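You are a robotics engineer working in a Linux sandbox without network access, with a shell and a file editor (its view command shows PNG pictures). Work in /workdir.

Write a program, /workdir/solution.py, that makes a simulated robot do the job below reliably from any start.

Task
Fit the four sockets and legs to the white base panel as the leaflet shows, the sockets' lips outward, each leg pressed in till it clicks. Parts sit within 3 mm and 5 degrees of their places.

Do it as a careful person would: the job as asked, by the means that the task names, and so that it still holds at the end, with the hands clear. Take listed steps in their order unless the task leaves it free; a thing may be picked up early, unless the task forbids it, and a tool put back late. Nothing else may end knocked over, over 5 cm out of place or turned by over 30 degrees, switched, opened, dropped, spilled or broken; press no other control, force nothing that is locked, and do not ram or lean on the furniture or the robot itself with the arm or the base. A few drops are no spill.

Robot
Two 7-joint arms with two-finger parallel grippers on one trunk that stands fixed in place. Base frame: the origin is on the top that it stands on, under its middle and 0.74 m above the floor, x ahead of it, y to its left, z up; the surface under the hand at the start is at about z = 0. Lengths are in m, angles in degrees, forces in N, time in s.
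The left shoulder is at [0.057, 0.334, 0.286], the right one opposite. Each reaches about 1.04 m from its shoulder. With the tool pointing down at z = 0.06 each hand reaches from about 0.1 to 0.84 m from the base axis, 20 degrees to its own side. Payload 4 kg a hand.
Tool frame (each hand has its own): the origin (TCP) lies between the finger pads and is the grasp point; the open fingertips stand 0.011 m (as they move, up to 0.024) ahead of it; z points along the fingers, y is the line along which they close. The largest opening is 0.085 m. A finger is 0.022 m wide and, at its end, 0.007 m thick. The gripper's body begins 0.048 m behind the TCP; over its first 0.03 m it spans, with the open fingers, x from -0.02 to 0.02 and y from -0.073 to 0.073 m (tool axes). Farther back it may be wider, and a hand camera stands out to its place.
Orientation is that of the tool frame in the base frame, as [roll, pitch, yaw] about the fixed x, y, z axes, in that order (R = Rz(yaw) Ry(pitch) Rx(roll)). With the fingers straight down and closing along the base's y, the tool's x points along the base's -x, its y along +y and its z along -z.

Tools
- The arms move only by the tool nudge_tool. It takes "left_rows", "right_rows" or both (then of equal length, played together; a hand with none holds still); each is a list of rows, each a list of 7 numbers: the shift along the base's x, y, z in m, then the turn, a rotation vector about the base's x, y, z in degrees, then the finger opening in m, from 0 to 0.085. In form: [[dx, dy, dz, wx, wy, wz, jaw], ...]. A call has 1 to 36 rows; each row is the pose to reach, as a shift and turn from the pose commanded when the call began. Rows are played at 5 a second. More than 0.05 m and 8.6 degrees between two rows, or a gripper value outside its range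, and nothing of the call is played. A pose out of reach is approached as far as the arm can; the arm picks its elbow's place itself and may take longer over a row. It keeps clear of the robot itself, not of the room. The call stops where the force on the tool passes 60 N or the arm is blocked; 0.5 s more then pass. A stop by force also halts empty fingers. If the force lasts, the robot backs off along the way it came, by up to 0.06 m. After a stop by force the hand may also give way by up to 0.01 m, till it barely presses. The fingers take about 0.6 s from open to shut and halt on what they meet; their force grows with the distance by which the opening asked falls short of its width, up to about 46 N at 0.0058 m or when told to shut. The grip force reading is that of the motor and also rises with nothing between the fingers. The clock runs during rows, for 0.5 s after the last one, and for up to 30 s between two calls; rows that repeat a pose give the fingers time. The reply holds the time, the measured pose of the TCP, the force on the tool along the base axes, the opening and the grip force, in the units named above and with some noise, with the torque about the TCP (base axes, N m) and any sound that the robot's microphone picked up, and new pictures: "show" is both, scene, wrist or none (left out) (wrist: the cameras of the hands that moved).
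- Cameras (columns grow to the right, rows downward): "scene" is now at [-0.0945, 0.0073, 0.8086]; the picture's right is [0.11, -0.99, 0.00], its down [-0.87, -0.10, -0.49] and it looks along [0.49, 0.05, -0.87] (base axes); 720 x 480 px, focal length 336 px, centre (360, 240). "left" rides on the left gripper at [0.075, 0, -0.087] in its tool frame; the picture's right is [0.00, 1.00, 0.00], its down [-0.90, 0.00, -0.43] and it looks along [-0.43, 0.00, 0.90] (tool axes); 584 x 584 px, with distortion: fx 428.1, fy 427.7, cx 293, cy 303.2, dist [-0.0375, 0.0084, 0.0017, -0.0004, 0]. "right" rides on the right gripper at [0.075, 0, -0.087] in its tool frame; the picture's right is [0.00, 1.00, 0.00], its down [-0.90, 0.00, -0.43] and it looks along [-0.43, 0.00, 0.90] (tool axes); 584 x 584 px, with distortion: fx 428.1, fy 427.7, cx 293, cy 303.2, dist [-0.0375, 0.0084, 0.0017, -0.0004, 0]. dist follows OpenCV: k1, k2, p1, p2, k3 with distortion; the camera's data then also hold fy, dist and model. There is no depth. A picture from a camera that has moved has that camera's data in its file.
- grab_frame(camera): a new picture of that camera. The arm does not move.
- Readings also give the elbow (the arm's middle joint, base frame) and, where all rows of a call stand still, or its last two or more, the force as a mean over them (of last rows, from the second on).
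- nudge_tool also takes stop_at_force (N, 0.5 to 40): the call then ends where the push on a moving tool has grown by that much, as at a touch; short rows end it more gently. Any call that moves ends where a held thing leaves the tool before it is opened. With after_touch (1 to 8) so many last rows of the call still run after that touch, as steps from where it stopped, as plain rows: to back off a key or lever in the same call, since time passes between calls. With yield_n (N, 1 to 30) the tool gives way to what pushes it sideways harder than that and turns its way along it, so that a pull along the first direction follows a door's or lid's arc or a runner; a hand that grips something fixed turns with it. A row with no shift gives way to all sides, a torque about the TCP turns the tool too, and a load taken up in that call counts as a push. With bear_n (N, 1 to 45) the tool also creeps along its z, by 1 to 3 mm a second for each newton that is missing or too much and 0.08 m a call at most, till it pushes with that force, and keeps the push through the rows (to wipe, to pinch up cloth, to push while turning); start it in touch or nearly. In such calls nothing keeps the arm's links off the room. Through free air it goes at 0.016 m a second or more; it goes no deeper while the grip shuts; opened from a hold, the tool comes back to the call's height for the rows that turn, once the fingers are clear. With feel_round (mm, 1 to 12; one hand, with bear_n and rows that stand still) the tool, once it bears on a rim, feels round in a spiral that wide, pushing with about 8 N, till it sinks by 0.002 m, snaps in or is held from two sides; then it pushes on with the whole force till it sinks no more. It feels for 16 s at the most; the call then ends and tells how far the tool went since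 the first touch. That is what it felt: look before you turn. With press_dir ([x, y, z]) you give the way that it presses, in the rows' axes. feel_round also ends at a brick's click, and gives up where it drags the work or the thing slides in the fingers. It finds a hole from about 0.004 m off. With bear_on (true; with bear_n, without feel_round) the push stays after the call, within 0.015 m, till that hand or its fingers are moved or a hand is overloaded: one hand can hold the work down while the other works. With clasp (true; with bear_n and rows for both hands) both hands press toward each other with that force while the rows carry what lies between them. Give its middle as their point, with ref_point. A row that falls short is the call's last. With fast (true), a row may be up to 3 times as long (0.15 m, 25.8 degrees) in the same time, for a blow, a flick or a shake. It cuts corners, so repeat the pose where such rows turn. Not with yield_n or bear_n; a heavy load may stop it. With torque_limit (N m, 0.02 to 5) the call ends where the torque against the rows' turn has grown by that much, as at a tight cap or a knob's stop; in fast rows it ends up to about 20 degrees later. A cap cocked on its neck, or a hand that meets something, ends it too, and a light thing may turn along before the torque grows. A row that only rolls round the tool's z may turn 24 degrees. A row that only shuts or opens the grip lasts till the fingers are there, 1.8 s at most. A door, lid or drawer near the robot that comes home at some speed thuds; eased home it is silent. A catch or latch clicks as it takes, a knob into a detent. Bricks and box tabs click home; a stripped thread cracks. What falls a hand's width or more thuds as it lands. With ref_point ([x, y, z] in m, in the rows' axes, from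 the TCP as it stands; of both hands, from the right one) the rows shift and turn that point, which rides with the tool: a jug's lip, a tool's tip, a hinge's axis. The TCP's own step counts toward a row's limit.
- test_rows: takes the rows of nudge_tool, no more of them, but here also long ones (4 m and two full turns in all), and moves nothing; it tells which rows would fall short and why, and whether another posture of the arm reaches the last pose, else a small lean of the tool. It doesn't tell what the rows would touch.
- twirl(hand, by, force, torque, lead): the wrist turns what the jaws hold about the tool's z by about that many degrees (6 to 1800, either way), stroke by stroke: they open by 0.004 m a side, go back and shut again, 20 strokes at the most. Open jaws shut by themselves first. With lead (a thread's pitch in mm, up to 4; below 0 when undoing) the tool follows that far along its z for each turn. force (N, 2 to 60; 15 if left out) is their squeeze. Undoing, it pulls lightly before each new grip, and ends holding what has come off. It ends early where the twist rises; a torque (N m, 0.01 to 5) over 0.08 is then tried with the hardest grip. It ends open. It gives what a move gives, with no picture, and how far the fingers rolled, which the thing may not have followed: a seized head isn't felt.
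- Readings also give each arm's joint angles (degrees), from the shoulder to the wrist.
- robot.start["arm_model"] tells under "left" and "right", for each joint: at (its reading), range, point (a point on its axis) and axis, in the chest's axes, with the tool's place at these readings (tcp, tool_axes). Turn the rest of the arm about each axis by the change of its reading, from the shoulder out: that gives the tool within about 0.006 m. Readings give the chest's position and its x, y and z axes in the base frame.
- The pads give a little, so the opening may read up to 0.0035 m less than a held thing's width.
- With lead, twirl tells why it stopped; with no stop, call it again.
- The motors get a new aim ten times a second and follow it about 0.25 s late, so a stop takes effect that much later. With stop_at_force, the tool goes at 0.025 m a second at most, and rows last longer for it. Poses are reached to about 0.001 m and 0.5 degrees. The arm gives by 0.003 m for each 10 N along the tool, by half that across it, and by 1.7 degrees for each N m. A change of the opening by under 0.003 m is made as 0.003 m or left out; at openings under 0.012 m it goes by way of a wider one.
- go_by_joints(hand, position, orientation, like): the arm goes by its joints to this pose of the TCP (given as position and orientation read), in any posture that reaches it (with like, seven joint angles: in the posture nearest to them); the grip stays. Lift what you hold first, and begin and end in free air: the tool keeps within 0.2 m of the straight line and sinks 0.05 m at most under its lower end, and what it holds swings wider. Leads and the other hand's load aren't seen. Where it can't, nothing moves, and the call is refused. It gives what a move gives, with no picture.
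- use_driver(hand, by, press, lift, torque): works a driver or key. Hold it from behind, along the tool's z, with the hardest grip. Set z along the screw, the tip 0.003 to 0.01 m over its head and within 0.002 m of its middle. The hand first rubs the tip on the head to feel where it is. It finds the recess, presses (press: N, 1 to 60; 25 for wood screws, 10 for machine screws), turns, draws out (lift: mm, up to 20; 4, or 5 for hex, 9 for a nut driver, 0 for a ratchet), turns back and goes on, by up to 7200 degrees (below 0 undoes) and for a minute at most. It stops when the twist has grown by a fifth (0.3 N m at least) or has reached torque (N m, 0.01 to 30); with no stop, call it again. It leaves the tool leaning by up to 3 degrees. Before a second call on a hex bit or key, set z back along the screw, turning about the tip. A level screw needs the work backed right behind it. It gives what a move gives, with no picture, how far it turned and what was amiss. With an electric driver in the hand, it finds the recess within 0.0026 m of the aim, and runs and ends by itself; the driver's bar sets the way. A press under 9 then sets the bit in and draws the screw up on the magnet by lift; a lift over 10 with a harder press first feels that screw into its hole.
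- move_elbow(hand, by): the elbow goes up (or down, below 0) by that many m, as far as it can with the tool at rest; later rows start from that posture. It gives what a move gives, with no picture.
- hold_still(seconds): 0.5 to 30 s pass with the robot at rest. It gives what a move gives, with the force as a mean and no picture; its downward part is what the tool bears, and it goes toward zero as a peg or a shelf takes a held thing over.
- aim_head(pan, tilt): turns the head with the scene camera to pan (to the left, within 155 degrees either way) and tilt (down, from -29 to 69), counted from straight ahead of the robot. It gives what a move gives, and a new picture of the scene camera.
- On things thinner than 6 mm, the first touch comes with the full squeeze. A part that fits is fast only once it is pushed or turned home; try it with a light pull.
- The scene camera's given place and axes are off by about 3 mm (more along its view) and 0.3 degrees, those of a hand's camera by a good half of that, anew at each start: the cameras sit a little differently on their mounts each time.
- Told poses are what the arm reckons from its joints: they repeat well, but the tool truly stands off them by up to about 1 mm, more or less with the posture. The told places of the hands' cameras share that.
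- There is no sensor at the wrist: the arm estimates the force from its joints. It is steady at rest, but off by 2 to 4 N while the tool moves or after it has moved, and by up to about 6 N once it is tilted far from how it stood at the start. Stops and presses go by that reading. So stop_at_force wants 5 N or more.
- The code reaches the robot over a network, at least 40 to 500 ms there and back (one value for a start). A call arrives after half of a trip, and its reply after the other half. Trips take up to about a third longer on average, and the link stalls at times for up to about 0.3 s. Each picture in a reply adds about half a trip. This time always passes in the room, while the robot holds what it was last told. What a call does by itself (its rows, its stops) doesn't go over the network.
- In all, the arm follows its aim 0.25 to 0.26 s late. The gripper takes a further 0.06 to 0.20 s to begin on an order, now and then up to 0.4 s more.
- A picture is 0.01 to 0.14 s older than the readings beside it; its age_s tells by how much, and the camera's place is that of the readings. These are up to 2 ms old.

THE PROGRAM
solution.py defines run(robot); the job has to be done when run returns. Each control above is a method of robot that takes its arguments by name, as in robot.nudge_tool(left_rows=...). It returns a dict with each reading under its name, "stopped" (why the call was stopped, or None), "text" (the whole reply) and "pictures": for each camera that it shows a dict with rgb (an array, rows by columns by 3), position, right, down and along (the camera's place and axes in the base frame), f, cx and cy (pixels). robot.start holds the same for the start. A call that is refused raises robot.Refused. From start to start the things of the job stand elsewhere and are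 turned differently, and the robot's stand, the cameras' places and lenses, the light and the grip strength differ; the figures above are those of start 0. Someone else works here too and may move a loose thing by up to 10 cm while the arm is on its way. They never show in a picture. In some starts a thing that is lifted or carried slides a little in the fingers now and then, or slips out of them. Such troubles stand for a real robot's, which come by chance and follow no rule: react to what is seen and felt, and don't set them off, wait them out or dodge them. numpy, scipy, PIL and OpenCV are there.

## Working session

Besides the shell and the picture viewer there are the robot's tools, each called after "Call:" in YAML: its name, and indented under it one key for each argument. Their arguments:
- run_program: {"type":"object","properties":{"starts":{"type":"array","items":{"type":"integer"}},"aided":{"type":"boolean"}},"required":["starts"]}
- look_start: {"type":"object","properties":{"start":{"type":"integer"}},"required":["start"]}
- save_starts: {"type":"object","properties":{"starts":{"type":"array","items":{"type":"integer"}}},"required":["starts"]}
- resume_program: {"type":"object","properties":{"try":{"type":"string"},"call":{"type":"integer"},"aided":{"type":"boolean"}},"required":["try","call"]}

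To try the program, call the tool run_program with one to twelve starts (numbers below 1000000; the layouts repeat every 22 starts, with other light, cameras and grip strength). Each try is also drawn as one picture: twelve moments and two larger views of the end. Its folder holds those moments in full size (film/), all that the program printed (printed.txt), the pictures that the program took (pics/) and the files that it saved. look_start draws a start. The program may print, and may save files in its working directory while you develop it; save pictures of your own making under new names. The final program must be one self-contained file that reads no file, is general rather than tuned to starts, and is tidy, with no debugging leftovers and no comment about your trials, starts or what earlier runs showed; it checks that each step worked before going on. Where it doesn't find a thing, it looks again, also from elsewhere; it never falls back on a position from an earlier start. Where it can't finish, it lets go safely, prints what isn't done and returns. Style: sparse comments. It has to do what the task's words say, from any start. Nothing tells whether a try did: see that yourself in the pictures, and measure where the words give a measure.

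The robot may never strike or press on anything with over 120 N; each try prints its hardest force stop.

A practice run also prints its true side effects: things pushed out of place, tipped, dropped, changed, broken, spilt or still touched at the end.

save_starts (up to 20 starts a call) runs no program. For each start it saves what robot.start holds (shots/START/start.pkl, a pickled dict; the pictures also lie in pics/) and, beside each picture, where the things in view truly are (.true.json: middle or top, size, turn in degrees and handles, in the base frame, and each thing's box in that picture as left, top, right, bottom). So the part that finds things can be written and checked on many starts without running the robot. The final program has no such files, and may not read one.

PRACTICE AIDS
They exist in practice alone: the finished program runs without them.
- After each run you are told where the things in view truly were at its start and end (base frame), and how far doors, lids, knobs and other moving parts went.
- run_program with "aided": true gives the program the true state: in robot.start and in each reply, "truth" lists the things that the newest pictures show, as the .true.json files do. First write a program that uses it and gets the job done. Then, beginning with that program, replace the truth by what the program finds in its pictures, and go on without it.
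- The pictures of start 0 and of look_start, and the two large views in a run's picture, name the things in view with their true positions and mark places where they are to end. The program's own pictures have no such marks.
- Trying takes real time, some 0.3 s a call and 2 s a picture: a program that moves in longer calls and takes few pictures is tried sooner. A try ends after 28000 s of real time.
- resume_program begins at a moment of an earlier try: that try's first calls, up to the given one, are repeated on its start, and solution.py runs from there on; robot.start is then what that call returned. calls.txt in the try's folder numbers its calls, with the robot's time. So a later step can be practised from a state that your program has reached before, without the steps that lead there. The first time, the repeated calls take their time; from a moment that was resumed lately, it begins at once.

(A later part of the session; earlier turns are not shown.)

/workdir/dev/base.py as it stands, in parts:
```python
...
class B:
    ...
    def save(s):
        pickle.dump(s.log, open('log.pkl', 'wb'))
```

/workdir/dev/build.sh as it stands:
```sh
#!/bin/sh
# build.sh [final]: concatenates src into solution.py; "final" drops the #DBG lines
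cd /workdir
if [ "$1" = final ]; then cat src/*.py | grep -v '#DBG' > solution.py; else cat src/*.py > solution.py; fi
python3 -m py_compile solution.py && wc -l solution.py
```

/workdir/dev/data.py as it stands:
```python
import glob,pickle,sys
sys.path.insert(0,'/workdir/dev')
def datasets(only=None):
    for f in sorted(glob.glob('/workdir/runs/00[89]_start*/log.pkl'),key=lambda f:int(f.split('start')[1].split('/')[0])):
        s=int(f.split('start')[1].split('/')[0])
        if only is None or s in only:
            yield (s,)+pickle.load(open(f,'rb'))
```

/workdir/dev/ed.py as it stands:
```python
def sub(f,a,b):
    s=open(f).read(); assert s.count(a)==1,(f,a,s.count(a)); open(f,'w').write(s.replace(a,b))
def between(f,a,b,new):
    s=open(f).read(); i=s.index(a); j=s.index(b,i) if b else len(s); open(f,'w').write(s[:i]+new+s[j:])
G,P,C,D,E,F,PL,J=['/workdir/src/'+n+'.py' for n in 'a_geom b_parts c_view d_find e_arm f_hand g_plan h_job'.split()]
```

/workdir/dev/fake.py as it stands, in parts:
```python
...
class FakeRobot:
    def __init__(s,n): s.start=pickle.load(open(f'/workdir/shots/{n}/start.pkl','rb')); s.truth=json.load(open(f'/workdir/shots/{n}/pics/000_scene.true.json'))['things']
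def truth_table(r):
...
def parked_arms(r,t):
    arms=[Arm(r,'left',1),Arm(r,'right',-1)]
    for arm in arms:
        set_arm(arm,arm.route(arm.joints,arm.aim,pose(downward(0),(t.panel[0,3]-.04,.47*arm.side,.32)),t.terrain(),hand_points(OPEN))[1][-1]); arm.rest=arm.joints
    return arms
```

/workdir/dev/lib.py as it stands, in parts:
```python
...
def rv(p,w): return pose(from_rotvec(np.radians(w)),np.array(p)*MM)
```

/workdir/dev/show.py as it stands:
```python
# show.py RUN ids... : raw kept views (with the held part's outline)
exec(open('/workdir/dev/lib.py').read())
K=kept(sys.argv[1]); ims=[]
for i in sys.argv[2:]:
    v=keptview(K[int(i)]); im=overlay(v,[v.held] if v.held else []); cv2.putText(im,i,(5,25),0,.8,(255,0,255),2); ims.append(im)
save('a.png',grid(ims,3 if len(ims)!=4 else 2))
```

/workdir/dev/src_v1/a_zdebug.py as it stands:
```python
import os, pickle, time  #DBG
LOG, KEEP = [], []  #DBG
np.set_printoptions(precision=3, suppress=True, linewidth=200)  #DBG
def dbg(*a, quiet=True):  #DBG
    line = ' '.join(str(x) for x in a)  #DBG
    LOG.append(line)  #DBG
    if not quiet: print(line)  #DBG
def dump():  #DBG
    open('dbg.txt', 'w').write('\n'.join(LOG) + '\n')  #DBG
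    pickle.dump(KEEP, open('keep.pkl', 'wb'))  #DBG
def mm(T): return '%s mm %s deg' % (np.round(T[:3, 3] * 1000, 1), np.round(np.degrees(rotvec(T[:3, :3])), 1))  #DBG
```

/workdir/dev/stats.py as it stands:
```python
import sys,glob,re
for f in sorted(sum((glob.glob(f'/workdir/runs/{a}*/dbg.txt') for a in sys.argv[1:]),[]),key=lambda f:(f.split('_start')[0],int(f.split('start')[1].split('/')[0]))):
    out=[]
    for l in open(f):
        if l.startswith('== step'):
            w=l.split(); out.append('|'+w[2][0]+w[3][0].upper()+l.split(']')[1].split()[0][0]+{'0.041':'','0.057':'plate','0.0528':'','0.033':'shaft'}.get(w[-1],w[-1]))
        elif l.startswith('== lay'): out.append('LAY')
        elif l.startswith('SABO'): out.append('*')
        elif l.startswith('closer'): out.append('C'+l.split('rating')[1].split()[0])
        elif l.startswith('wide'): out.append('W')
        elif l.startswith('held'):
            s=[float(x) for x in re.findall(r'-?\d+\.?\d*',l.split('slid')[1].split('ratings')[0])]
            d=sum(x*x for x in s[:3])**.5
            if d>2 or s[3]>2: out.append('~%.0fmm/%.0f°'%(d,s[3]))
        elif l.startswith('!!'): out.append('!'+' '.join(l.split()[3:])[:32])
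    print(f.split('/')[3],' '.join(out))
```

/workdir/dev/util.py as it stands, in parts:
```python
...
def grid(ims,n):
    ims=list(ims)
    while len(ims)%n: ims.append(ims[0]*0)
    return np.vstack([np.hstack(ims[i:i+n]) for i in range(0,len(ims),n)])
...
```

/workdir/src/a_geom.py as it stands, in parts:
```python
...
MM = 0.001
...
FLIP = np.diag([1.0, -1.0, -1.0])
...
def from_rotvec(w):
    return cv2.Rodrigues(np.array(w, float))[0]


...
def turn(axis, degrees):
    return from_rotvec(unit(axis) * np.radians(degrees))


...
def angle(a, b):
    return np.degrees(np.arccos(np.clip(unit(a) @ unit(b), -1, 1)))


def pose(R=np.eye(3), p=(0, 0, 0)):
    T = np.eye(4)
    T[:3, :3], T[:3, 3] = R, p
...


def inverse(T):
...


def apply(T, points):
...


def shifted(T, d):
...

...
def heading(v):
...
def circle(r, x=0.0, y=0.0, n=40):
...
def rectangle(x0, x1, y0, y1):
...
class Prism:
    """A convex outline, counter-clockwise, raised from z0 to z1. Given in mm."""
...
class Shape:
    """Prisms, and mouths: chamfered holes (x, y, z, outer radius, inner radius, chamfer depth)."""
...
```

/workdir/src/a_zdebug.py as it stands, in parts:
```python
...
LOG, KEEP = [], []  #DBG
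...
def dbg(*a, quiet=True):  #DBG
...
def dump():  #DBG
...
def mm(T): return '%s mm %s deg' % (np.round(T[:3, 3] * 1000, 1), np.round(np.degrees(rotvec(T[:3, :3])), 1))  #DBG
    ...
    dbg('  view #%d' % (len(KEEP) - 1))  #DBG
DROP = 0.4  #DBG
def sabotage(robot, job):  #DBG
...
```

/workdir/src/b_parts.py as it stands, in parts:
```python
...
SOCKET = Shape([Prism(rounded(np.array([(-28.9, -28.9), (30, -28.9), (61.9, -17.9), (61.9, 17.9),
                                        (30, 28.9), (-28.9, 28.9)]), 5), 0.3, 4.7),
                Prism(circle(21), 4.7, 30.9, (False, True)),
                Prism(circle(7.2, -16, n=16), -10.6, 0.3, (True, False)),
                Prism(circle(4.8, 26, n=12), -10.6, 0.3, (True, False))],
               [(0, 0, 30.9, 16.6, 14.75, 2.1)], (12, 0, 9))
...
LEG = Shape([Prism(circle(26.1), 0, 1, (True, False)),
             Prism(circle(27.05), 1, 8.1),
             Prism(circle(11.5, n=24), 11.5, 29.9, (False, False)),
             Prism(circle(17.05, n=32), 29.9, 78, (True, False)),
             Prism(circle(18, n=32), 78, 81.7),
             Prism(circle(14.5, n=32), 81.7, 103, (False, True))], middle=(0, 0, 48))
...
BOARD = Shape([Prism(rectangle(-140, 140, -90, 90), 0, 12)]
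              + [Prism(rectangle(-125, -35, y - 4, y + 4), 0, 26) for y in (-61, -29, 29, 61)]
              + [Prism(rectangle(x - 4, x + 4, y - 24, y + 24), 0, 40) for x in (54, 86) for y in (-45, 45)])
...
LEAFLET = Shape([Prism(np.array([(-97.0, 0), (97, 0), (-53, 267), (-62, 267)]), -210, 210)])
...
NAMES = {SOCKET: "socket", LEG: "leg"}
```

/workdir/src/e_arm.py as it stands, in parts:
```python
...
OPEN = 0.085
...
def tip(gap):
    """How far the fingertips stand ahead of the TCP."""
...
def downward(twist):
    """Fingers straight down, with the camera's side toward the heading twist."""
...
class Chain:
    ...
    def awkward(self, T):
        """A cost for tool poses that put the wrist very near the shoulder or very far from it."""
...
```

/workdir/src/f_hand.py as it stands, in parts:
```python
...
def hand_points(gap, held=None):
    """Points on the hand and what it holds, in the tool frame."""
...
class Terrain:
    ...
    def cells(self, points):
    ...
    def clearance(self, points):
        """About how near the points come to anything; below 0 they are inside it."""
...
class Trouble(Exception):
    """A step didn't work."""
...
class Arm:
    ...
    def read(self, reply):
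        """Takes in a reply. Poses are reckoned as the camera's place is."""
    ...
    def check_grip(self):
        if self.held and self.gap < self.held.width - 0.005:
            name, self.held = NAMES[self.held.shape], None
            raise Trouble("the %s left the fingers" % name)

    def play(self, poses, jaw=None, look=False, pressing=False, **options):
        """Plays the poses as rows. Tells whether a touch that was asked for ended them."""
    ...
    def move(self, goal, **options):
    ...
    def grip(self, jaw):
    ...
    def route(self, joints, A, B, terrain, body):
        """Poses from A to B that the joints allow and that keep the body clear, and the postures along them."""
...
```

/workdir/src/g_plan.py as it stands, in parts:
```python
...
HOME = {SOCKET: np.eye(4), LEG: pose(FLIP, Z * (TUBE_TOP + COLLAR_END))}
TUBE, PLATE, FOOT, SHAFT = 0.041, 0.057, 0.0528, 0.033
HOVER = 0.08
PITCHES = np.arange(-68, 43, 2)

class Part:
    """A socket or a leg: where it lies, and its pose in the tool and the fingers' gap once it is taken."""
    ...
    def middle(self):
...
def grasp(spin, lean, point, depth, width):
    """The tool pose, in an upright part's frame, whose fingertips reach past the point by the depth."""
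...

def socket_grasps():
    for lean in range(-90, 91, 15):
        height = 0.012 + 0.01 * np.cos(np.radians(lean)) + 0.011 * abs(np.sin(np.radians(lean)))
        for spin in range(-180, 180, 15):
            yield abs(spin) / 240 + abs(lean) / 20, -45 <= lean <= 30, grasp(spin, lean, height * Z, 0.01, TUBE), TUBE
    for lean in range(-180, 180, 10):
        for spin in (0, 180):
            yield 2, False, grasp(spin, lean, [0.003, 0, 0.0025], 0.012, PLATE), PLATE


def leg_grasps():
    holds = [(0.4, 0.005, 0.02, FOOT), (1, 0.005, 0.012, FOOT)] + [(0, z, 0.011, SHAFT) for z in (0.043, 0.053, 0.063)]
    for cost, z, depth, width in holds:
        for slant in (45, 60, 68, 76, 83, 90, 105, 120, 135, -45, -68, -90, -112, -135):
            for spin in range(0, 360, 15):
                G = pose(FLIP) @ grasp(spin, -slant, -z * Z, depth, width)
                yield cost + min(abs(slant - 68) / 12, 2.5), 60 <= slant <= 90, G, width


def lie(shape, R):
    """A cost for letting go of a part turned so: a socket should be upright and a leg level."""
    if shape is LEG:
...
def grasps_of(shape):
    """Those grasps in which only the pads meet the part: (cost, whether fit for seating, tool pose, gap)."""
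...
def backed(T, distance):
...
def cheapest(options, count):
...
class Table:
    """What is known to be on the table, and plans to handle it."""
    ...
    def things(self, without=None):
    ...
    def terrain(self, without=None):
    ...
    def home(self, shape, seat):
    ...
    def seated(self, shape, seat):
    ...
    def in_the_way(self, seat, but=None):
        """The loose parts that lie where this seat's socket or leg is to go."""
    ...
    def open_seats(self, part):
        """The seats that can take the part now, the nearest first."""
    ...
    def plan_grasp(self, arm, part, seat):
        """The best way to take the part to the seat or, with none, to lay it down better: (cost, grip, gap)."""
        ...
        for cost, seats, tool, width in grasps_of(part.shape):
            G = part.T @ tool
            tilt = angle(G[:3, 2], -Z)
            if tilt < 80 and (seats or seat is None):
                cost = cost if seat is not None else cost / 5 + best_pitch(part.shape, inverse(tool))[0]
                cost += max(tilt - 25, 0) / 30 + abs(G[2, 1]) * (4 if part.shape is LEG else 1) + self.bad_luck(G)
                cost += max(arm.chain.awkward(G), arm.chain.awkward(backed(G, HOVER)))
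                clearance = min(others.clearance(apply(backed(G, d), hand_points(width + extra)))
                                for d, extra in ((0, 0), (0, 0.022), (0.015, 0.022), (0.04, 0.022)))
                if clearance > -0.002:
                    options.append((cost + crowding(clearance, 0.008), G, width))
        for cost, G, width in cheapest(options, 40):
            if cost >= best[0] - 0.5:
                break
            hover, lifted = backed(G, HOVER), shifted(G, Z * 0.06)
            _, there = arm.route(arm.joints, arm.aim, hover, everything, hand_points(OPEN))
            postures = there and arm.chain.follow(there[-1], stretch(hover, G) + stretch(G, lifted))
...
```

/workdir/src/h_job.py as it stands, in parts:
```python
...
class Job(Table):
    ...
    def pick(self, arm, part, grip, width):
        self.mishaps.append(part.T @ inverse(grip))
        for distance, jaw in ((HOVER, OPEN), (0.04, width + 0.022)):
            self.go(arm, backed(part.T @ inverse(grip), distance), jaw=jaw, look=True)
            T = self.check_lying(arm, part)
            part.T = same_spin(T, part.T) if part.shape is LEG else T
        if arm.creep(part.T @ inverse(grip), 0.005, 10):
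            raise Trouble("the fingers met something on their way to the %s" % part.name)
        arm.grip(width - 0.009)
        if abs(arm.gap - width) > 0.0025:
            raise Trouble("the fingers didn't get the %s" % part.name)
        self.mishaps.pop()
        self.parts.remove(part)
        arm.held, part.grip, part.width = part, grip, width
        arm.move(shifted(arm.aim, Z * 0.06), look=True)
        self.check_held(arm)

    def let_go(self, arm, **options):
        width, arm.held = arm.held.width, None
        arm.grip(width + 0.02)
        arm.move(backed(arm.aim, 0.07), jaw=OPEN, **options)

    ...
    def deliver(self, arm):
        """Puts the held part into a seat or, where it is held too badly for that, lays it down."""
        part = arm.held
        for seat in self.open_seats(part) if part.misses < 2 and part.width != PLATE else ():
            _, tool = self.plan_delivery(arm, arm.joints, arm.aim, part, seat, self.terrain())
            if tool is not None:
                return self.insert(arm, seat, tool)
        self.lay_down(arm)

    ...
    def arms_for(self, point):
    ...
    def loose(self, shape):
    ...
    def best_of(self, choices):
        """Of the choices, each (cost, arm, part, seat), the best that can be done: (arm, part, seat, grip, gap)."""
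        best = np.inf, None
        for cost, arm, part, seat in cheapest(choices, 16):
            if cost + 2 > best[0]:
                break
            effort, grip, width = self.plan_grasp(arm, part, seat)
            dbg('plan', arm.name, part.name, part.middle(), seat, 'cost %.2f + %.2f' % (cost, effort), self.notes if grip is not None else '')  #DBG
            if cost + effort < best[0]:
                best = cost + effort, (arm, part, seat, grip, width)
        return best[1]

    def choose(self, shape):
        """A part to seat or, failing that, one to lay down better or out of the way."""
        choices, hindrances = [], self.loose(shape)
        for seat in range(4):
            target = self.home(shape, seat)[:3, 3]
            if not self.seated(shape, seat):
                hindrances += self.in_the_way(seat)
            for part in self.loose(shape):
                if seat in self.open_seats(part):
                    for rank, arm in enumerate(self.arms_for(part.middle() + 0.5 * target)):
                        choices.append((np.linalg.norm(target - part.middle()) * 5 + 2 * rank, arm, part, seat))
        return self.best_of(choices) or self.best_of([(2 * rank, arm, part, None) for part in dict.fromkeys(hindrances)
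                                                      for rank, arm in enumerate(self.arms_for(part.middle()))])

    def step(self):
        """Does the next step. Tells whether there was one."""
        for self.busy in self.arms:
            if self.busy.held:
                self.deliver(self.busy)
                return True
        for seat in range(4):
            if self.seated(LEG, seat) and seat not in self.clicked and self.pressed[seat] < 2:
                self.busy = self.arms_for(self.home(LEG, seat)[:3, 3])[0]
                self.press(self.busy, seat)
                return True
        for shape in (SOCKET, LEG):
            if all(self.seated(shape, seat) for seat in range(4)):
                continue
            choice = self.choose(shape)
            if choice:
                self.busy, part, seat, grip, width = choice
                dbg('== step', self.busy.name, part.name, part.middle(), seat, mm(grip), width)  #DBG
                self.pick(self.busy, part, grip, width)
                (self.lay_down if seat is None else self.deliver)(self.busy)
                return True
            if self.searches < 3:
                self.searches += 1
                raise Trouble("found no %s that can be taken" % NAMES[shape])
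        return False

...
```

```bash
cd /workdir && python3 dev/stats.py 018; grep -n "^found\|^plan\|^closer\|^!!\|view #" runs/018_start18/dbg.txt | tail -32 | awk '/view #/{v=$NF; next} {print v, $0}' | cut -c1-150; n=$(grep -c "view #" runs/018_start18/dbg.txt); echo $n; python3 dev/show.py 018_start18 $((n-3)) $((n-2)) $((n-1))
```

```text
018_start15 |lS0 * !socket left the fingers |lS0 * !socket left the fingers |lS0 * !socket left the fingers |rS2 |lS0 * !socket left the fingers |lS0 |rS3 |lS1 * !socket left the fingers |lS1 |lL1 |rL3 |rL2 |lL0
018_start16 |lS0 |rS2 * W ~15mm/1° |lS1 * !socket left the fingers |lS1 !socket left the fingers |lS1 ~1mm/3° |rS3 |lL1 |rL3 |rL2 |lL0
018_start17 |lS0 |rS2 * !socket left the fingers |rS2 ~5mm/4° |lS1 !socket isn't where it was |rS3 |lS1 |lL1 |rL3 |lL0 * !leg left the fingers |rL2 |lL0 * !leg left the fingers |lL0shaft
018_start18 |lS0 |lS1 * !socket left the fingers |lS1 * !socket left the fingers |rS2 |rS3 * !socket left the fingers |rS3 |lL1 |rL3 |lL0 * !leg left the fingers |lL0 !leg left the fingers |rL2 |lL0shaft !leg left the fingers !no leg that can be taken !no leg that can be taken !no leg that can be taken
018_start19 |rS3 ~3mm/2° |lS0 |rS2 |lS1 !socket isn't where it was |lS1 * !socket left the fingers |lS1 |lL1 |rL3 * !leg left the fingers |rL3 |lL0 * !leg left the fingers |lL0shaft |rL2 * !leg left the fingers |rL2 * !leg left the fingers C0.04 |rLNshaft LAY |rL2shaft
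018_start20 |lS0 * W ~15mm/1° |rS2 |lS1 * !socket left the fingers |lS1 |rS3 |lL1 * !leg left the fingers |rL3 |lL1shaft W |lL0 |rL2 * !leg left the fingers |rL2
018_start21 |lS1 * !socket left the fingers |rS3 * !socket left the fingers |rS3 |lS1 |rS2 |lS0 |lL1 * !leg left the fingers |lL1 |rL3 |lL0 ~0mm/4° |rL2 * !leg left the fingers C0.30 |rL2shaft * !leg left the fingers |rL2shaft
018_start22 |lS0 |rS2 |rS3 |lS1 * !socket left the fingers |lS1 |rL3 * !leg left the fingers |rL3 |lL1 |lL0 |rL2
#113 674:found leg [199.1 237.6  28.2] mm [129.6 -37.8 117.4] deg
#113 676:plan left leg [0.245 0.224 0.022] 0 cost 0.94 + inf 
#113 677:plan right leg [0.245 0.224 0.022] 0 cost 2.94 + inf 
#113 678:plan left leg [0.245 0.224 0.022] None cost 0.00 + inf 
#113 679:plan right leg [0.245 0.224 0.022] None cost 2.00 + inf 
#113 680:!! t847 found no leg that can be taken
#119 715:found leg [199.7 237.3  29. ] mm [121.6  -2.  101.9] deg
#119 718:plan left leg [0.245 0.223 0.023] 0 cost 0.94 + inf 
#119 719:plan right leg [0.245 0.223 0.023] 0 cost 2.94 + inf 
#119 720:plan left leg [0.245 0.223 0.023] None cost 0.00 + inf 
#119 721:plan right leg [0.245 0.223 0.023] None cost 2.00 + inf 
#119 722:!! t897 found no leg that can be taken
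#125 758:found leg [199.  237.3  27.8] mm [121.2  -0.  101.1] deg
#125 760:plan left leg [0.244 0.223 0.021] 0 cost 0.94 + inf 
#125 761:plan right leg [0.244 0.223 0.021] 0 cost 2.94 + inf 
#125 762:plan left leg [0.244 0.223 0.021] None cost 0.00 + inf 
#125 763:plan right leg [0.244 0.223 0.021] None cost 2.00 + inf 
126
```

View /workdir/v/a.png

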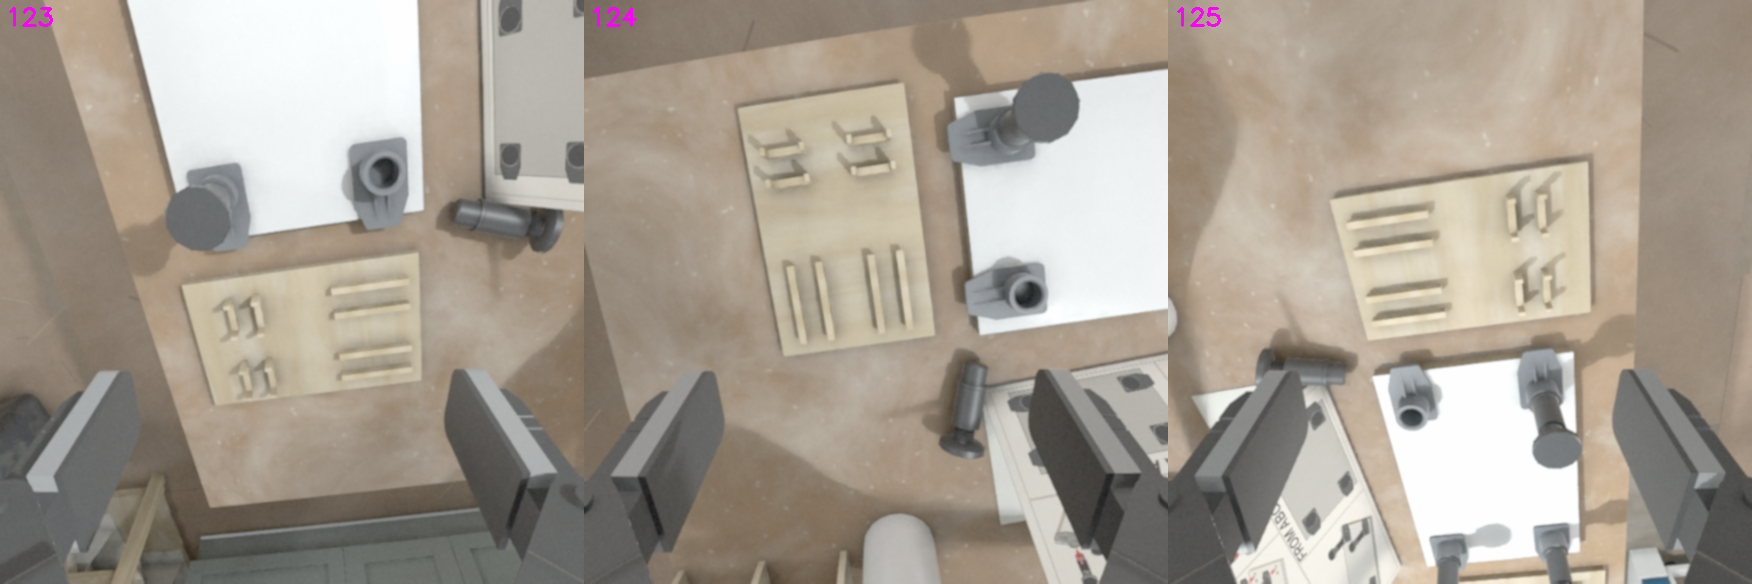

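```bash
cd /workdir && ls shots | tr '\n' ' '; python3 - <<'EOF'
exec(open('/workdir/dev/ed.py').read())
sub(PL,'''TUBE, PLATE, FOOT, SHAFT = 0.041, 0.057, 0.0528, 0.033
HOVER = 0.08
''','''TUBE, PLATE, FOOT, SHAFT, SPIGOT = 0.041, 0.057, 0.0528, 0.033, 0.028
HOVER, SPARE = 0.08, 0.015
''')
between(PL,'def leg_grasps','def lie','''def leg_grasps():
    holds = [(0.4, 0.005, 0.02, FOOT), (1, 0.005, 0.012, FOOT), (0, 0.043, 0.011, SHAFT), (0, 0.053, 0.011, SHAFT),
             (0, 0.063, 0.011, SHAFT), (1.5, 0.053, 0.005, SHAFT), (3, 0.098, 0.008, SPIGOT)]
    for cost, z, depth, width in holds:
        for slant in (30, 45, 60, 68, 76, 83, 90, 105, 120, 135, 150, -30, -45, -68, -90, -112, -135, -150):
            for spin in range(0, 360, 15):
                G = pose(FLIP) @ grasp(spin, -slant, -z * Z, depth, width)
                yield cost + min(abs(slant - 68) / 12, 2.5), 60 <= slant <= 90 and width != SPIGOT, G, width


''')
s=open(PL).read().replace('width + 0.022','width + SPARE').replace('width + 0.02)','width + SPARE)').replace('((0, 0), (0, 0.022), (0.015, 0.022), (0.04, 0.022))','((0, 0), (0, SPARE), (0.015, SPARE), (0.04, SPARE))'); open(PL,'w').write(s)
s=open(J).read().replace('width + 0.022','width + SPARE').replace('width + 0.02)','width + SPARE)').replace('part.width != PLATE','part.width not in (PLATE, SPIGOT)'); open(J,'w').write(s)
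EOF
cat > dev/t_case.py <<'EOF'
exec(open('/workdir/dev/lib.py').read()); exec(open('/workdir/dev/fake.py').read())
r=FakeRobot(18); t=truth_table(r); arms=parked_arms(r,t)
t.parts=[Part(SOCKET,t.home(SOCKET,i),i) for i in range(4)]+[Part(LEG,t.home(LEG,i),i) for i in (1,2,3)]
p=Part(LEG,rv([199,237.3,27.8],[121.2,0,101.1])); t.parts.append(p)
print(len(grasps_of(LEG)),sorted(set((g[3]) for g in grasps_of(LEG))))
for arm in arms:
  for seat in (0,None):
    t0=time.time(); c,g,w=t.plan_grasp(arm,p,seat); print(arm.name,seat,'%.2f'%c,w,g is not None and (mm(g),t.notes),'%.1fs'%(time.time()-t0))
EOF
python3 dev/t_case.py
```

```text
0 1 10 11 12 13 14 15 16 17 18 19 2 20 21 22 23 24 25 3 4 5 6 7 8 9 2520 [0.028, 0.033, 0.0528]
left 0 inf None False 0.3s
left None 3.42 0.028 ('[98.   0.  15.7] mm [-127.3    0.   127.3] deg', ('tilt 8', 0.028, array([ -9.,  28., -46., 126.,  25.,  45., 143.]), (array([ 40.,  42.,  -4.,  98.,   4.,  41., -46.]), 0))) 3.8s
right 0 inf None False 0.3s
right None 1.86 0.028 ('[97.3  0.   3.8] mm [-119.3    0.   134.8] deg', ('tilt 1', 0.028, array([ 44.,  57., -49.,  70.,  42.,  71.,  70.]), (array([ 32.,  46., -13.,  92.,   7.,  48., -47.]), 180))) 3.6s
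```

```bash
cd /workdir && cat > dev/t_cover.py <<'EOF'
exec(open('/workdir/dev/lib.py').read()); exec(open('/workdir/dev/fake.py').read())
from scipy.optimize import minimize
SLAB=Shape([Prism(rectangle(-130,130,-200,200),-60,0)]); GROUND=Shape([Prism(rectangle(-2000,2000,-2000,2000),-100,0,spacing=500)])
def surf(shape,sp):
    out=[]
    for p in shape.prisms:
        zs=np.linspace(*p.z,max(2,int((p.z[1]-p.z[0])/sp)+1)); out+= [np.c_[p.rim,np.full(len(p.rim),z)] for z in zs]
    return np.vstack(out)
PTS={s:surf(s,.006) for s in (SOCKET,LEG,BOARD)}
def settle(shape,T,env,push):
    c=apply(T,shape.middle); near=[]
    for s,U in env:
        for p in s.prisms:
            if p.depth(apply(inverse(U),(c*[1,1,0]+[0,0,.02])[None]))[0]>-.13: near.append((p,U,inverse(U)))
    ep=np.vstack([np.zeros((0,3))]+[apply(U,PTS[s]) for s,U in env if s in PTS]); ep=ep[(np.linalg.norm((ep-c)[:,:2],axis=1)<.11)&(ep[:,2]>.013)]
    P=PTS[shape]-shape.middle; R=T[:3,:3]; c0=c.copy()
    def fg(x,R0,cc,k,g):
        R=from_rotvec(x[3:]*25*MM)@R0; c=cc+x[:3]*MM; W=P@R.T+c; E=-(g@c)/MM; F=g*1.; Tq=np.zeros(3)
        for p,U,Ui in near:
            d=p.planes[1]-apply(Ui,W)@p.planes[0].T; dm=d.min(1); i=dm>0
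            if i.any():
                n=p.planes[0][d[i].argmin(1)]@U[:3,:3].T; dd=dm[i]/MM; E+=k*(dd**2).sum(); f=2*k*dd[:,None]*n; F=F+f.sum(0); Tq+=np.cross(W[i]-c,f).sum(0)
        L=(ep-c)@R+shape.middle; m=np.linalg.norm(ep-c,axis=1)<.06
        for p in shape.prisms:
            d=p.planes[1]-L[m]@p.planes[0].T
            if len(d):
              dm=d.min(1); i=dm>0
              if i.any():
                n=-p.planes[0][d[i].argmin(1)]@R.T; dd=dm[i]/MM; E+=k*(dd**2).sum(); f=2*k*dd[:,None]*n; F=F+f.sum(0); Tq+=np.cross(ep[m][i]-c,f).sum(0)
        return E+.004*(x[:2]**2).sum(),-np.r_[F-.008*x[:3]*[1,1,0],Tq*25]
    for it in range(22):
        g=-Z+(push if 8<it<17 else 0)
        r=minimize(fg,np.zeros(6),args=(R,c,.3,g),jac=True,method='L-BFGS-B',bounds=[(-6,6)]*3+[(-8,8)]*3,options=dict(maxiter=25))
        R=from_rotvec(r.x[3:]*25*MM)@R; c=c+r.x[:3]*MM
    return pose(R,c-R@shape.middle)
if __name__=='__main__':
  rng=np.random.default_rng(int(sys.argv[1])); cases=[]
  for n in range(int(sys.argv[2])):
    s=int(rng.integers(22)); r=FakeRobot(s); t=truth_table(r); shape=LEG if rng.random()<.6 else SOCKET
    if len(t.boards)<2: continue
    side=rng.choice([1,-1]); seats=[0,1] if side>0 else [2,3]; seat=int(rng.choice(seats)); legs=t.parts
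    if shape is LEG:
        mine=[p for p in legs if p.T[1,3]*side>0]; t.parts=[Part(SOCKET,t.home(SOCKET,i),i) for i in range(4)]+[Part(LEG,t.home(LEG,i),i) for i in range(4) if i not in seats]
        t.parts.append(mine[rng.integers(2)] if rng.random()<.5 else Part(LEG,t.home(LEG,sum(seats)-seat),sum(seats)-seat))
    else: t.parts=legs+[Part(SOCKET,t.home(SOCKET,i),i) for i in range(4) if i!=seat]
    env=[(GROUND,np.eye(4)),(SLAB,t.panel),(LEAFLET,t.leaflet)]+[(BOARD,b) for b in t.boards]+t.things()
    c=np.array([t.panel[0,3]+rng.uniform(-.18,.15),side*rng.uniform(.05,.48),.1]); R=Rotation.random(random_state=rng).as_matrix()
    if shape is SOCKET and rng.random()<.6: R=turn(Z,rng.uniform(0,360))@turn(X,rng.uniform(0,25))
    if t.terrain().clearance(apply(pose(R,c-R@shape.middle),PTS[shape]))<0: continue
    T=settle(shape,pose(R,c-R@shape.middle),env,turn(Z,rng.uniform(0,360))@X*(.1 if shape is LEG else .02))
    cases.append((s,t.panel,t.leaflet,t.boards,[(p.name,p.T,p.seat) for p in t.parts],NAMES[shape],T,seat))
  pickle.dump(cases,open(f'/workdir/dev/cases{sys.argv[1]}.pkl','wb')); print(len(cases))
EOF
cat > dev/t_plan.py <<'EOF'
exec(open('/workdir/dev/lib.py').read()); exec(open('/workdir/dev/fake.py').read())
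SH={'socket':SOCKET,'leg':LEG}
def load(case):
    s,panel,leaflet,boards,parts,name,T,seat=case; r=FakeRobot(s); j=Job.__new__(Job); Table.__init__(j)
    j.panel,j.leaflet,j.boards=panel,leaflet,boards; j.arms=parked_arms(r,j); p=Part(SH[name],T)
    j.parts=[Part(SH[a],b,c) for a,b,c in parts]+[p]; j.loose=lambda shape:[p]
    return j,p
if __name__=='__main__':
  cases=pickle.load(open(f'/workdir/dev/cases{sys.argv[1]}.pkl','rb')); res={}
  for i,case in enumerate(cases):
    if len(sys.argv)>2 and str(i) not in sys.argv[2:]: continue
    j,p=load(case); LOG.clear(); t0=time.time(); ch=j.choose(p.shape)
    kind='none' if not ch else ('lay' if ch[2] is None else 'direct'); res[p.name,kind]=res.get((p.name,kind),0)+1
    costs=[float(l.split('+')[1].split()[0]) for l in LOG if l.startswith('plan')]
    if kind=='none' or min(costs)>6 or len(sys.argv)>2: print(sys.argv[1],i,p.name,kind,p.middle(),'z-axis',p.T[:3,2].round(2),'x.z %.2f'%p.T[2,0],'cost %.1f'%min(costs+[99]),ch and ch[4],'%.0fs'%(time.time()-t0),flush=True)
  print(res)
EOF
(OMP_NUM_THREADS=1 timeout 280 python3 dev/t_cover.py 1 90 & OMP_NUM_THREADS=1 timeout 280 python3 dev/t_cover.py 2 90; wait)
```

```text
85
87
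```

```bash
cd /workdir && (OMP_NUM_THREADS=1 timeout 570 python3 dev/t_plan.py 1 > /tmp/p1 2>&1 & OMP_NUM_THREADS=1 timeout 570 python3 dev/t_plan.py 2 > /tmp/p2 2>&1; wait); cat /tmp/p1 /tmp/p2
```

```text
1 8 leg direct [ 0.313 -0.361  0.028] z-axis [0.99 0.14 0.04] x.z 1.00 cost 9.6 0.033 2s
1 20 leg none [ 0.292 -0.13   0.022] z-axis [ 0.08  0.99 -0.15] x.z 0.99 cost 99.0 None 8s
1 23 socket none [ 0.316 -0.07   0.031] z-axis [ 0.44  0.76 -0.47] x.z 0.25 cost 99.0 None 1s
1 37 leg direct [0.316 0.287 0.021] z-axis [ 0.05 -0.99 -0.12] x.z 0.99 cost 7.4 0.0528 2s
1 44 leg direct [ 0.634 -0.112  0.021] z-axis [-0.01 -0.99 -0.12] x.z 0.99 cost 6.3 0.0528 1s
1 46 socket lay [0.341 0.12  0.022] z-axis [-0. -0. -1.] x.z -0.00 cost 9.8 0.057 1s
1 73 leg direct [ 0.347 -0.208  0.021] z-axis [-0.89  0.44 -0.12] x.z 0.99 cost 6.1 0.033 1s
{('socket', 'direct'): 23, ('leg', 'direct'): 48, ('socket', 'lay'): 9, ('leg', 'none'): 1, ('socket', 'none'): 1, ('leg', 'lay'): 3}
2 5 leg direct [ 0.576 -0.231  0.021] z-axis [ 0.97  0.21 -0.12] x.z 0.99 cost 6.2 0.033 1s
2 17 leg direct [ 0.356 -0.259  0.021] z-axis [ 0.99  0.07 -0.12] x.z 0.99 cost 7.6 0.0528 1s
2 26 socket lay [ 0.489 -0.252  0.022] z-axis [ 0.  0. -1.] x.z -0.00 cost 8.9 0.057 1s
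2 36 leg direct [0.548 0.104 0.039] z-axis [ 0.89 -0.43 -0.12] x.z 0.99 cost 12.1 0.033 1s
2 46 socket lay [0.537 0.451 0.026] z-axis [-0.84 -0.03 -0.54] x.z -0.28 cost 8.1 0.041 1s
2 53 socket none [ 0.593 -0.35   0.039] z-axis [-0.24  0.89 -0.39] x.z -0.17 cost 99.0 None 1s
2 54 leg none [0.571 0.234 0.022] z-axis [-0.99  0.04 -0.14] x.z 0.99 cost 99.0 None 7s
2 57 leg direct [ 0.265 -0.338  0.021] z-axis [ 0.99 -0.03 -0.12] x.z 0.99 cost 10.1 0.033 1s
2 64 leg direct [0.413 0.416 0.057] z-axis [-0.04  0.54  0.84] x.z 0.54 cost 9.3 0.033 1s
2 71 socket lay [ 0.579 -0.257  0.022] z-axis [-0.  0. -1.] x.z -0.00 cost 8.5 0.057 1s
2 74 leg direct [0.338 0.369 0.021] z-axis [ 0.15  0.98 -0.12] x.z 0.99 cost 7.4 0.033 1s
2 75 leg direct [0.522 0.333 0.033] z-axis [-0.81 -0.58 -0.12] x.z 0.99 cost 8.0 0.0528 1s
2 80 socket lay [ 0.597 -0.206  0.038] z-axis [ 0.88  0.36 -0.31] x.z 0.95 cost 7.5 0.057 1s
{('leg', 'direct'): 48, ('socket', 'lay'): 11, ('socket', 'direct'): 23, ('leg', 'lay'): 3, ('socket', 'none'): 1, ('leg', 'none'): 1}
```

```bash
cd /workdir && cat > dev/t_why.py <<'EOF'
__name__='x'; exec(open('/workdir/dev/t_plan.py').read())
ims=[]
for a in sys.argv[1:]:
    f,i=a.split(':'); j,p=load(pickle.load(open(f'/workdir/dev/cases{f}.pkl','rb'))[int(i)])
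    if p.shape is LEG: p.T = p.T @ pose(turn(Z, heading(Z @ p.T[:3, :3])))
    o=j.terrain(p); res=[]
    for cost,seats,tool,w in grasps_of(p.shape):
        G=p.T@tool; tilt=angle(G[:3,2],-Z)
        if tilt<80: res.append((min(o.clearance(apply(backed(G,d),hand_points(w+e))) for d,e in ((0,0),(0,SPARE),(.015,SPARE),(.04,SPARE))),w,round(tilt),[round(min(x.chain.awkward(G)+x.chain.awkward(backed(G,HOVER)),99),1) for x in j.arms],G))
    res.sort(key=lambda r:-r[0]); print(a,sum(r[0]>-.002 for r in res),[(round(r[0]*1e3,1),)+r[1:4] for r in res[:7]])
    h=np.clip(j.terrain().heights[0]/.09,0,1); c=o.cells(p.middle()[None])[:,0]
    im=cv2.applyColorMap((h*255).astype(np.uint8),cv2.COLORMAP_TURBO)[c[0]-40:c[0]+40,c[1]-40:c[1]+40][::-1,::-1,::-1]; ims.append(cv2.resize(im,None,fx=4,fy=4,interpolation=cv2.INTER_NEAREST))
save('a.png',grid(ims,4))
EOF
python3 dev/t_why.py 1:20 1:23 2:53 2:54
```

```text
1:20 0 [(np.float64(-7.5), 0.033, 15, [0, 0]), (np.float64(-8.1), 0.033, 16, [0, 0]), (np.float64(-8.8), 0.033, 17, [0, 0]), (np.float64(-8.8), 0.033, 17, [0, 0]), (np.float64(-9.5), 0.033, 20, [0, 0]), (np.float64(-9.5), 0.033, 20, [0, 0]), (np.float64(-10.8), 0.033, 26, [np.float64(0.0), 0])]
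1:23 0 [(np.float64(-4.9), 0.041, 46, [0, 0]), (np.float64(-8.7), 0.057, 58, [99, np.float64(1.6)]), (np.float64(-9.3), 0.041, 46, [0, 0]), (np.float64(-10.7), 0.041, 60, [0, np.float64(0.5)]), (np.float64(-11.5), 0.041, 43, [0, 0]), (np.float64(-11.5), 0.041, 43, [0, 0]), (np.float64(-11.9), 0.041, 58, [0, np.float64(1.0)])]
2:53 0 [(np.float64(-17.5), 0.041, 53, [np.float64(0.5), 99]), (np.float64(-17.8), 0.041, 53, [np.float64(0.5), 99]), (np.float64(-24.4), 0.041, 40, [0, np.float64(1.0)]), (np.float64(-24.9), 0.041, 40, [0, np.float64(1.0)]), (np.float64(-27.0), 0.041, 51, [0, np.float64(0.3)]), (np.float64(-27.0), 0.041, 51, [0, np.float64(0.3)]), (np.float64(-28.9), 0.041, 30, [np.float64(0.2), 0])]
2:54 0 [(np.float64(-2.8), 0.033, 17, [0, 99]), (np.float64(-2.8), 0.033, 17, [0, 99]), (np.float64(-3.3), 0.0528, 20, [0, 99]), (np.float64(-3.9), 0.0528, 20, [0, 99]), (np.float64(-3.9), 0.0528, 16, [0, 99]), (np.float64(-4.0), 0.0528, 15, [0, 99]), (np.float64(-4.2), 0.0528, 14, [0, 99])]
```

View /workdir/v/a.png

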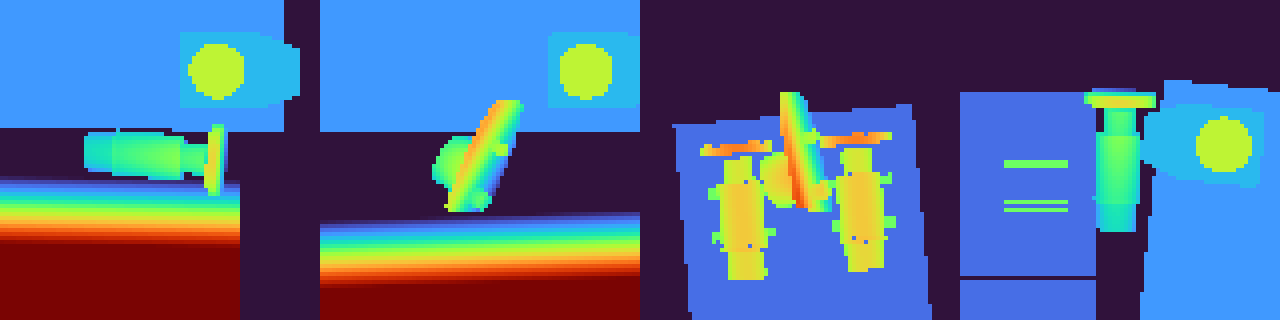

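```bash
cd /workdir && python3 - <<'EOF'
exec(open('/workdir/dev/ed.py').read())
sub(PL,'''TUBE, PLATE, FOOT, SHAFT, SPIGOT = 0.041, 0.057, 0.0528, 0.033, 0.028
''','''# The fingers' gap on each feature. Only the first three hold a part fit for seating.
TUBE, FOOT, SHAFT, SPIGOT, PLATE, FOOT_FACES, PLATE_FACES = 0.041, 0.0528, 0.033, 0.028, 0.057, 0.007, 0.004
''')
sub(PL,'''def socket_grasps():''','''def pinches(edge, outward, width):
    """The two grasps that take a level plate by its faces at a point of its edge."""
    for up in (Z, -Z):
        yield 8, False, pose(np.c_[np.cross(outward, up), up, -outward], edge + outward * (tip(width) - 0.011)), width


def socket_grasps():''')
sub(PL,'''0.012, PLATE), PLATE
''','''0.012, PLATE), PLATE
    plate = SOCKET.prisms[0]
    for point, side in zip(plate.rim[::3], plate.side_of[::3]):
        for spin in (-25, 0, 25):
            yield from pinches(np.r_[point, 0.0025], turn(Z, spin) @ plate.normals[side], PLATE_FACES)
''')
sub(PL,'''and width != SPIGOT, G, width
''','''and width != SPIGOT, G, width
    for outward in np.c_[circle(1, n=24), np.zeros(24)]:
        yield from pinches(0.027 * outward + 0.004 * Z, outward, FOOT_FACES)
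''')
sub(F,'''self.gap < self.held.width - 0.005:''','''self.gap < max(self.held.width - 0.005, 0.001):''')
sub(J,'''part.width not in (PLATE, SPIGOT)''','''part.width in (TUBE, FOOT, SHAFT)''')
between(J,'    def choose(self, shape):','    def step','''    def choose(self, shape):
        """A part to seat or, where that is too hard, one to lay down better or out of the way."""
        choices, hindrances = [], self.loose(shape)
        for seat in range(4):
            target = self.home(shape, seat)[:3, 3]
            if not self.seated(shape, seat):
                hindrances += self.in_the_way(seat)
            for part in self.loose(shape):
                if seat in self.open_seats(part):
                    for rank, arm in enumerate(self.arms_for(part.middle() + 0.5 * target)):
                        choices.append((np.linalg.norm(target - part.middle()) * 5 + 2 * rank, arm, part, seat))
        for part in dict.fromkeys(hindrances):
            central = np.linalg.norm(part.middle() - self.panel[:3, 3]) < 0.09
            choices += [(5 + 10 * central + 2 * rank, arm, part, None) for rank, arm in enumerate(self.arms_for(part.middle()))]
        return self.best_of(choices)

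''')
sub(J,'''in cheapest(choices, 16):''','''in cheapest(choices, None):''')
EOF
python3 - <<'EOF'
exec(open('/workdir/dev/lib.py').read())
import collections
for s in (SOCKET,LEG): print(collections.Counter(g[3] for g in grasps_of(s)))
EOF
(OMP_NUM_THREADS=1 timeout 570 python3 dev/t_plan.py 1 > /tmp/p1 2>&1 & OMP_NUM_THREADS=1 timeout 570 python3 dev/t_plan.py 2 > /tmp/p2 2>&1; wait); cat /tmp/p1 /tmp/p2;  python3 dev/t_plan.py 1 20 23;  python3 dev/t_plan.py 2 53 54
```

```text
Counter({0.041: 284, 0.004: 110, 0.057: 66})
Counter({0.033: 1440, 0.0528: 744, 0.028: 336, 0.007: 48})
1 23 socket lay [ 0.316 -0.07   0.031] z-axis [ 0.44  0.76 -0.47] x.z 0.25 cost 6.9 0.004 1s
1 46 socket lay [0.341 0.12  0.022] z-axis [-0. -0. -1.] x.z -0.00 cost 9.8 0.057 1s
1 73 leg direct [ 0.347 -0.208  0.021] z-axis [-0.89  0.44 -0.12] x.z 0.99 cost 6.1 0.033 1s
{('socket', 'direct'): 23, ('leg', 'direct'): 43, ('socket', 'lay'): 10, ('leg', 'lay'): 9}
2 5 leg direct [ 0.576 -0.231  0.021] z-axis [ 0.97  0.21 -0.12] x.z 0.99 cost 6.2 0.033 1s
2 26 socket lay [ 0.489 -0.252  0.022] z-axis [ 0.  0. -1.] x.z -0.00 cost 8.9 0.057 1s
2 46 socket lay [0.537 0.451 0.026] z-axis [-0.84 -0.03 -0.54] x.z -0.28 cost 7.3 0.004 1s
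2 53 socket lay [ 0.593 -0.35   0.039] z-axis [-0.24  0.89 -0.39] x.z -0.17 cost 6.6 0.004 1s
2 71 socket lay [ 0.579 -0.257  0.022] z-axis [-0.  0. -1.] x.z -0.00 cost 8.5 0.057 1s
2 80 socket lay [ 0.597 -0.206  0.038] z-axis [ 0.88  0.36 -0.31] x.z 0.95 cost 7.1 0.004 2s
{('leg', 'direct'): 42, ('socket', 'lay'): 13, ('socket', 'direct'): 22, ('leg', 'lay'): 10}
1 20 leg lay [ 0.292 -0.13   0.022] z-axis [ 0.08  0.99 -0.15] x.z 0.99 cost 2.5 0.007 7s
1 23 socket lay [ 0.316 -0.07   0.031] z-axis [ 0.44  0.76 -0.47] x.z 0.25 cost 6.9 0.004 2s
{('leg', 'lay'): 1, ('socket', 'lay'): 1}
2 53 socket lay [ 0.593 -0.35   0.039] z-axis [-0.24  0.89 -0.39] x.z -0.17 cost 6.6 0.004 2s
2 54 leg lay [0.571 0.234 0.022] z-axis [-0.99  0.04 -0.14] x.z 0.99 cost 2.5 0.007 6s
{('socket', 'lay'): 1, ('leg', 'lay'): 1}
```

```bash
cd /workdir && cat >> src/a_zdebug.py <<'EOF'
    deliver, choose, plain = job.deliver, job.choose, grasps_of  #DBG
    def tumble(arm):  #DBG
        if rng.random() < (TUMBLE if arm.held.shape is SOCKET else TUMBLE / 3) and state['n'] < 4:  #DBG
            for _ in range(60):  #DBG
                T = pose(turn(turn(Z, rng.uniform(0, 360)) @ X, rng.uniform(70, 115)) @ downward(rng.uniform(0, 360)), (job.centre + rng.uniform(-.08, .05), arm.side * rng.uniform(0, .4), rng.uniform(.11, .16)))  #DBG
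                poses, _ = arm.route(arm.joints, arm.aim, T, job.terrain(), hand_points(arm.gap, arm.held))  #DBG
                if poses and job.terrain().clearance(apply(T, hand_points(OPEN, arm.held))) > .03:  #DBG
                    state['n'] += 1; arm.play(poses + [T]); arm.held = None; arm.grip(OPEN); dbg('SABOTAGE'); arm.move(shifted(T, Z * .08))  #DBG
                    raise Trouble('tumbled')  #DBG
        deliver(arm)  #DBG
    def odd_choice(shape):  #DBG
        if rng.random() < ODD and state['n'] < 4:  #DBG
            w = rng.choice([PLATE, PLATE_FACES] if shape is SOCKET else [SPIGOT, FOOT_FACES])  #DBG
            globals()['grasps_of'] = lambda s: [g for g in plain(s) if g[3] == w]  #DBG
            c = job.best_of([(0, job.arms_for(p.middle())[0], p, None) for p in job.loose(shape)])  #DBG
            globals()['grasps_of'] = plain  #DBG
            if c: state['n'] += 1; return c  #DBG
        return choose(shape)  #DBG
    job.deliver, job.choose = tumble, odd_choice  #DBG
EOF
sed -i 's/^DROP = 0.4/DROP, TUMBLE, ODD = 0.0, 0.4, 0.2/' src/a_zdebug.py; dev/build.sh; sed -i "s/'0.033':'shaft'/'0.033':'shaft','0.028':'spigot','0.007':'faces','0.004':'faces'/" dev/stats.py
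```

```text
1663 solution.py
```

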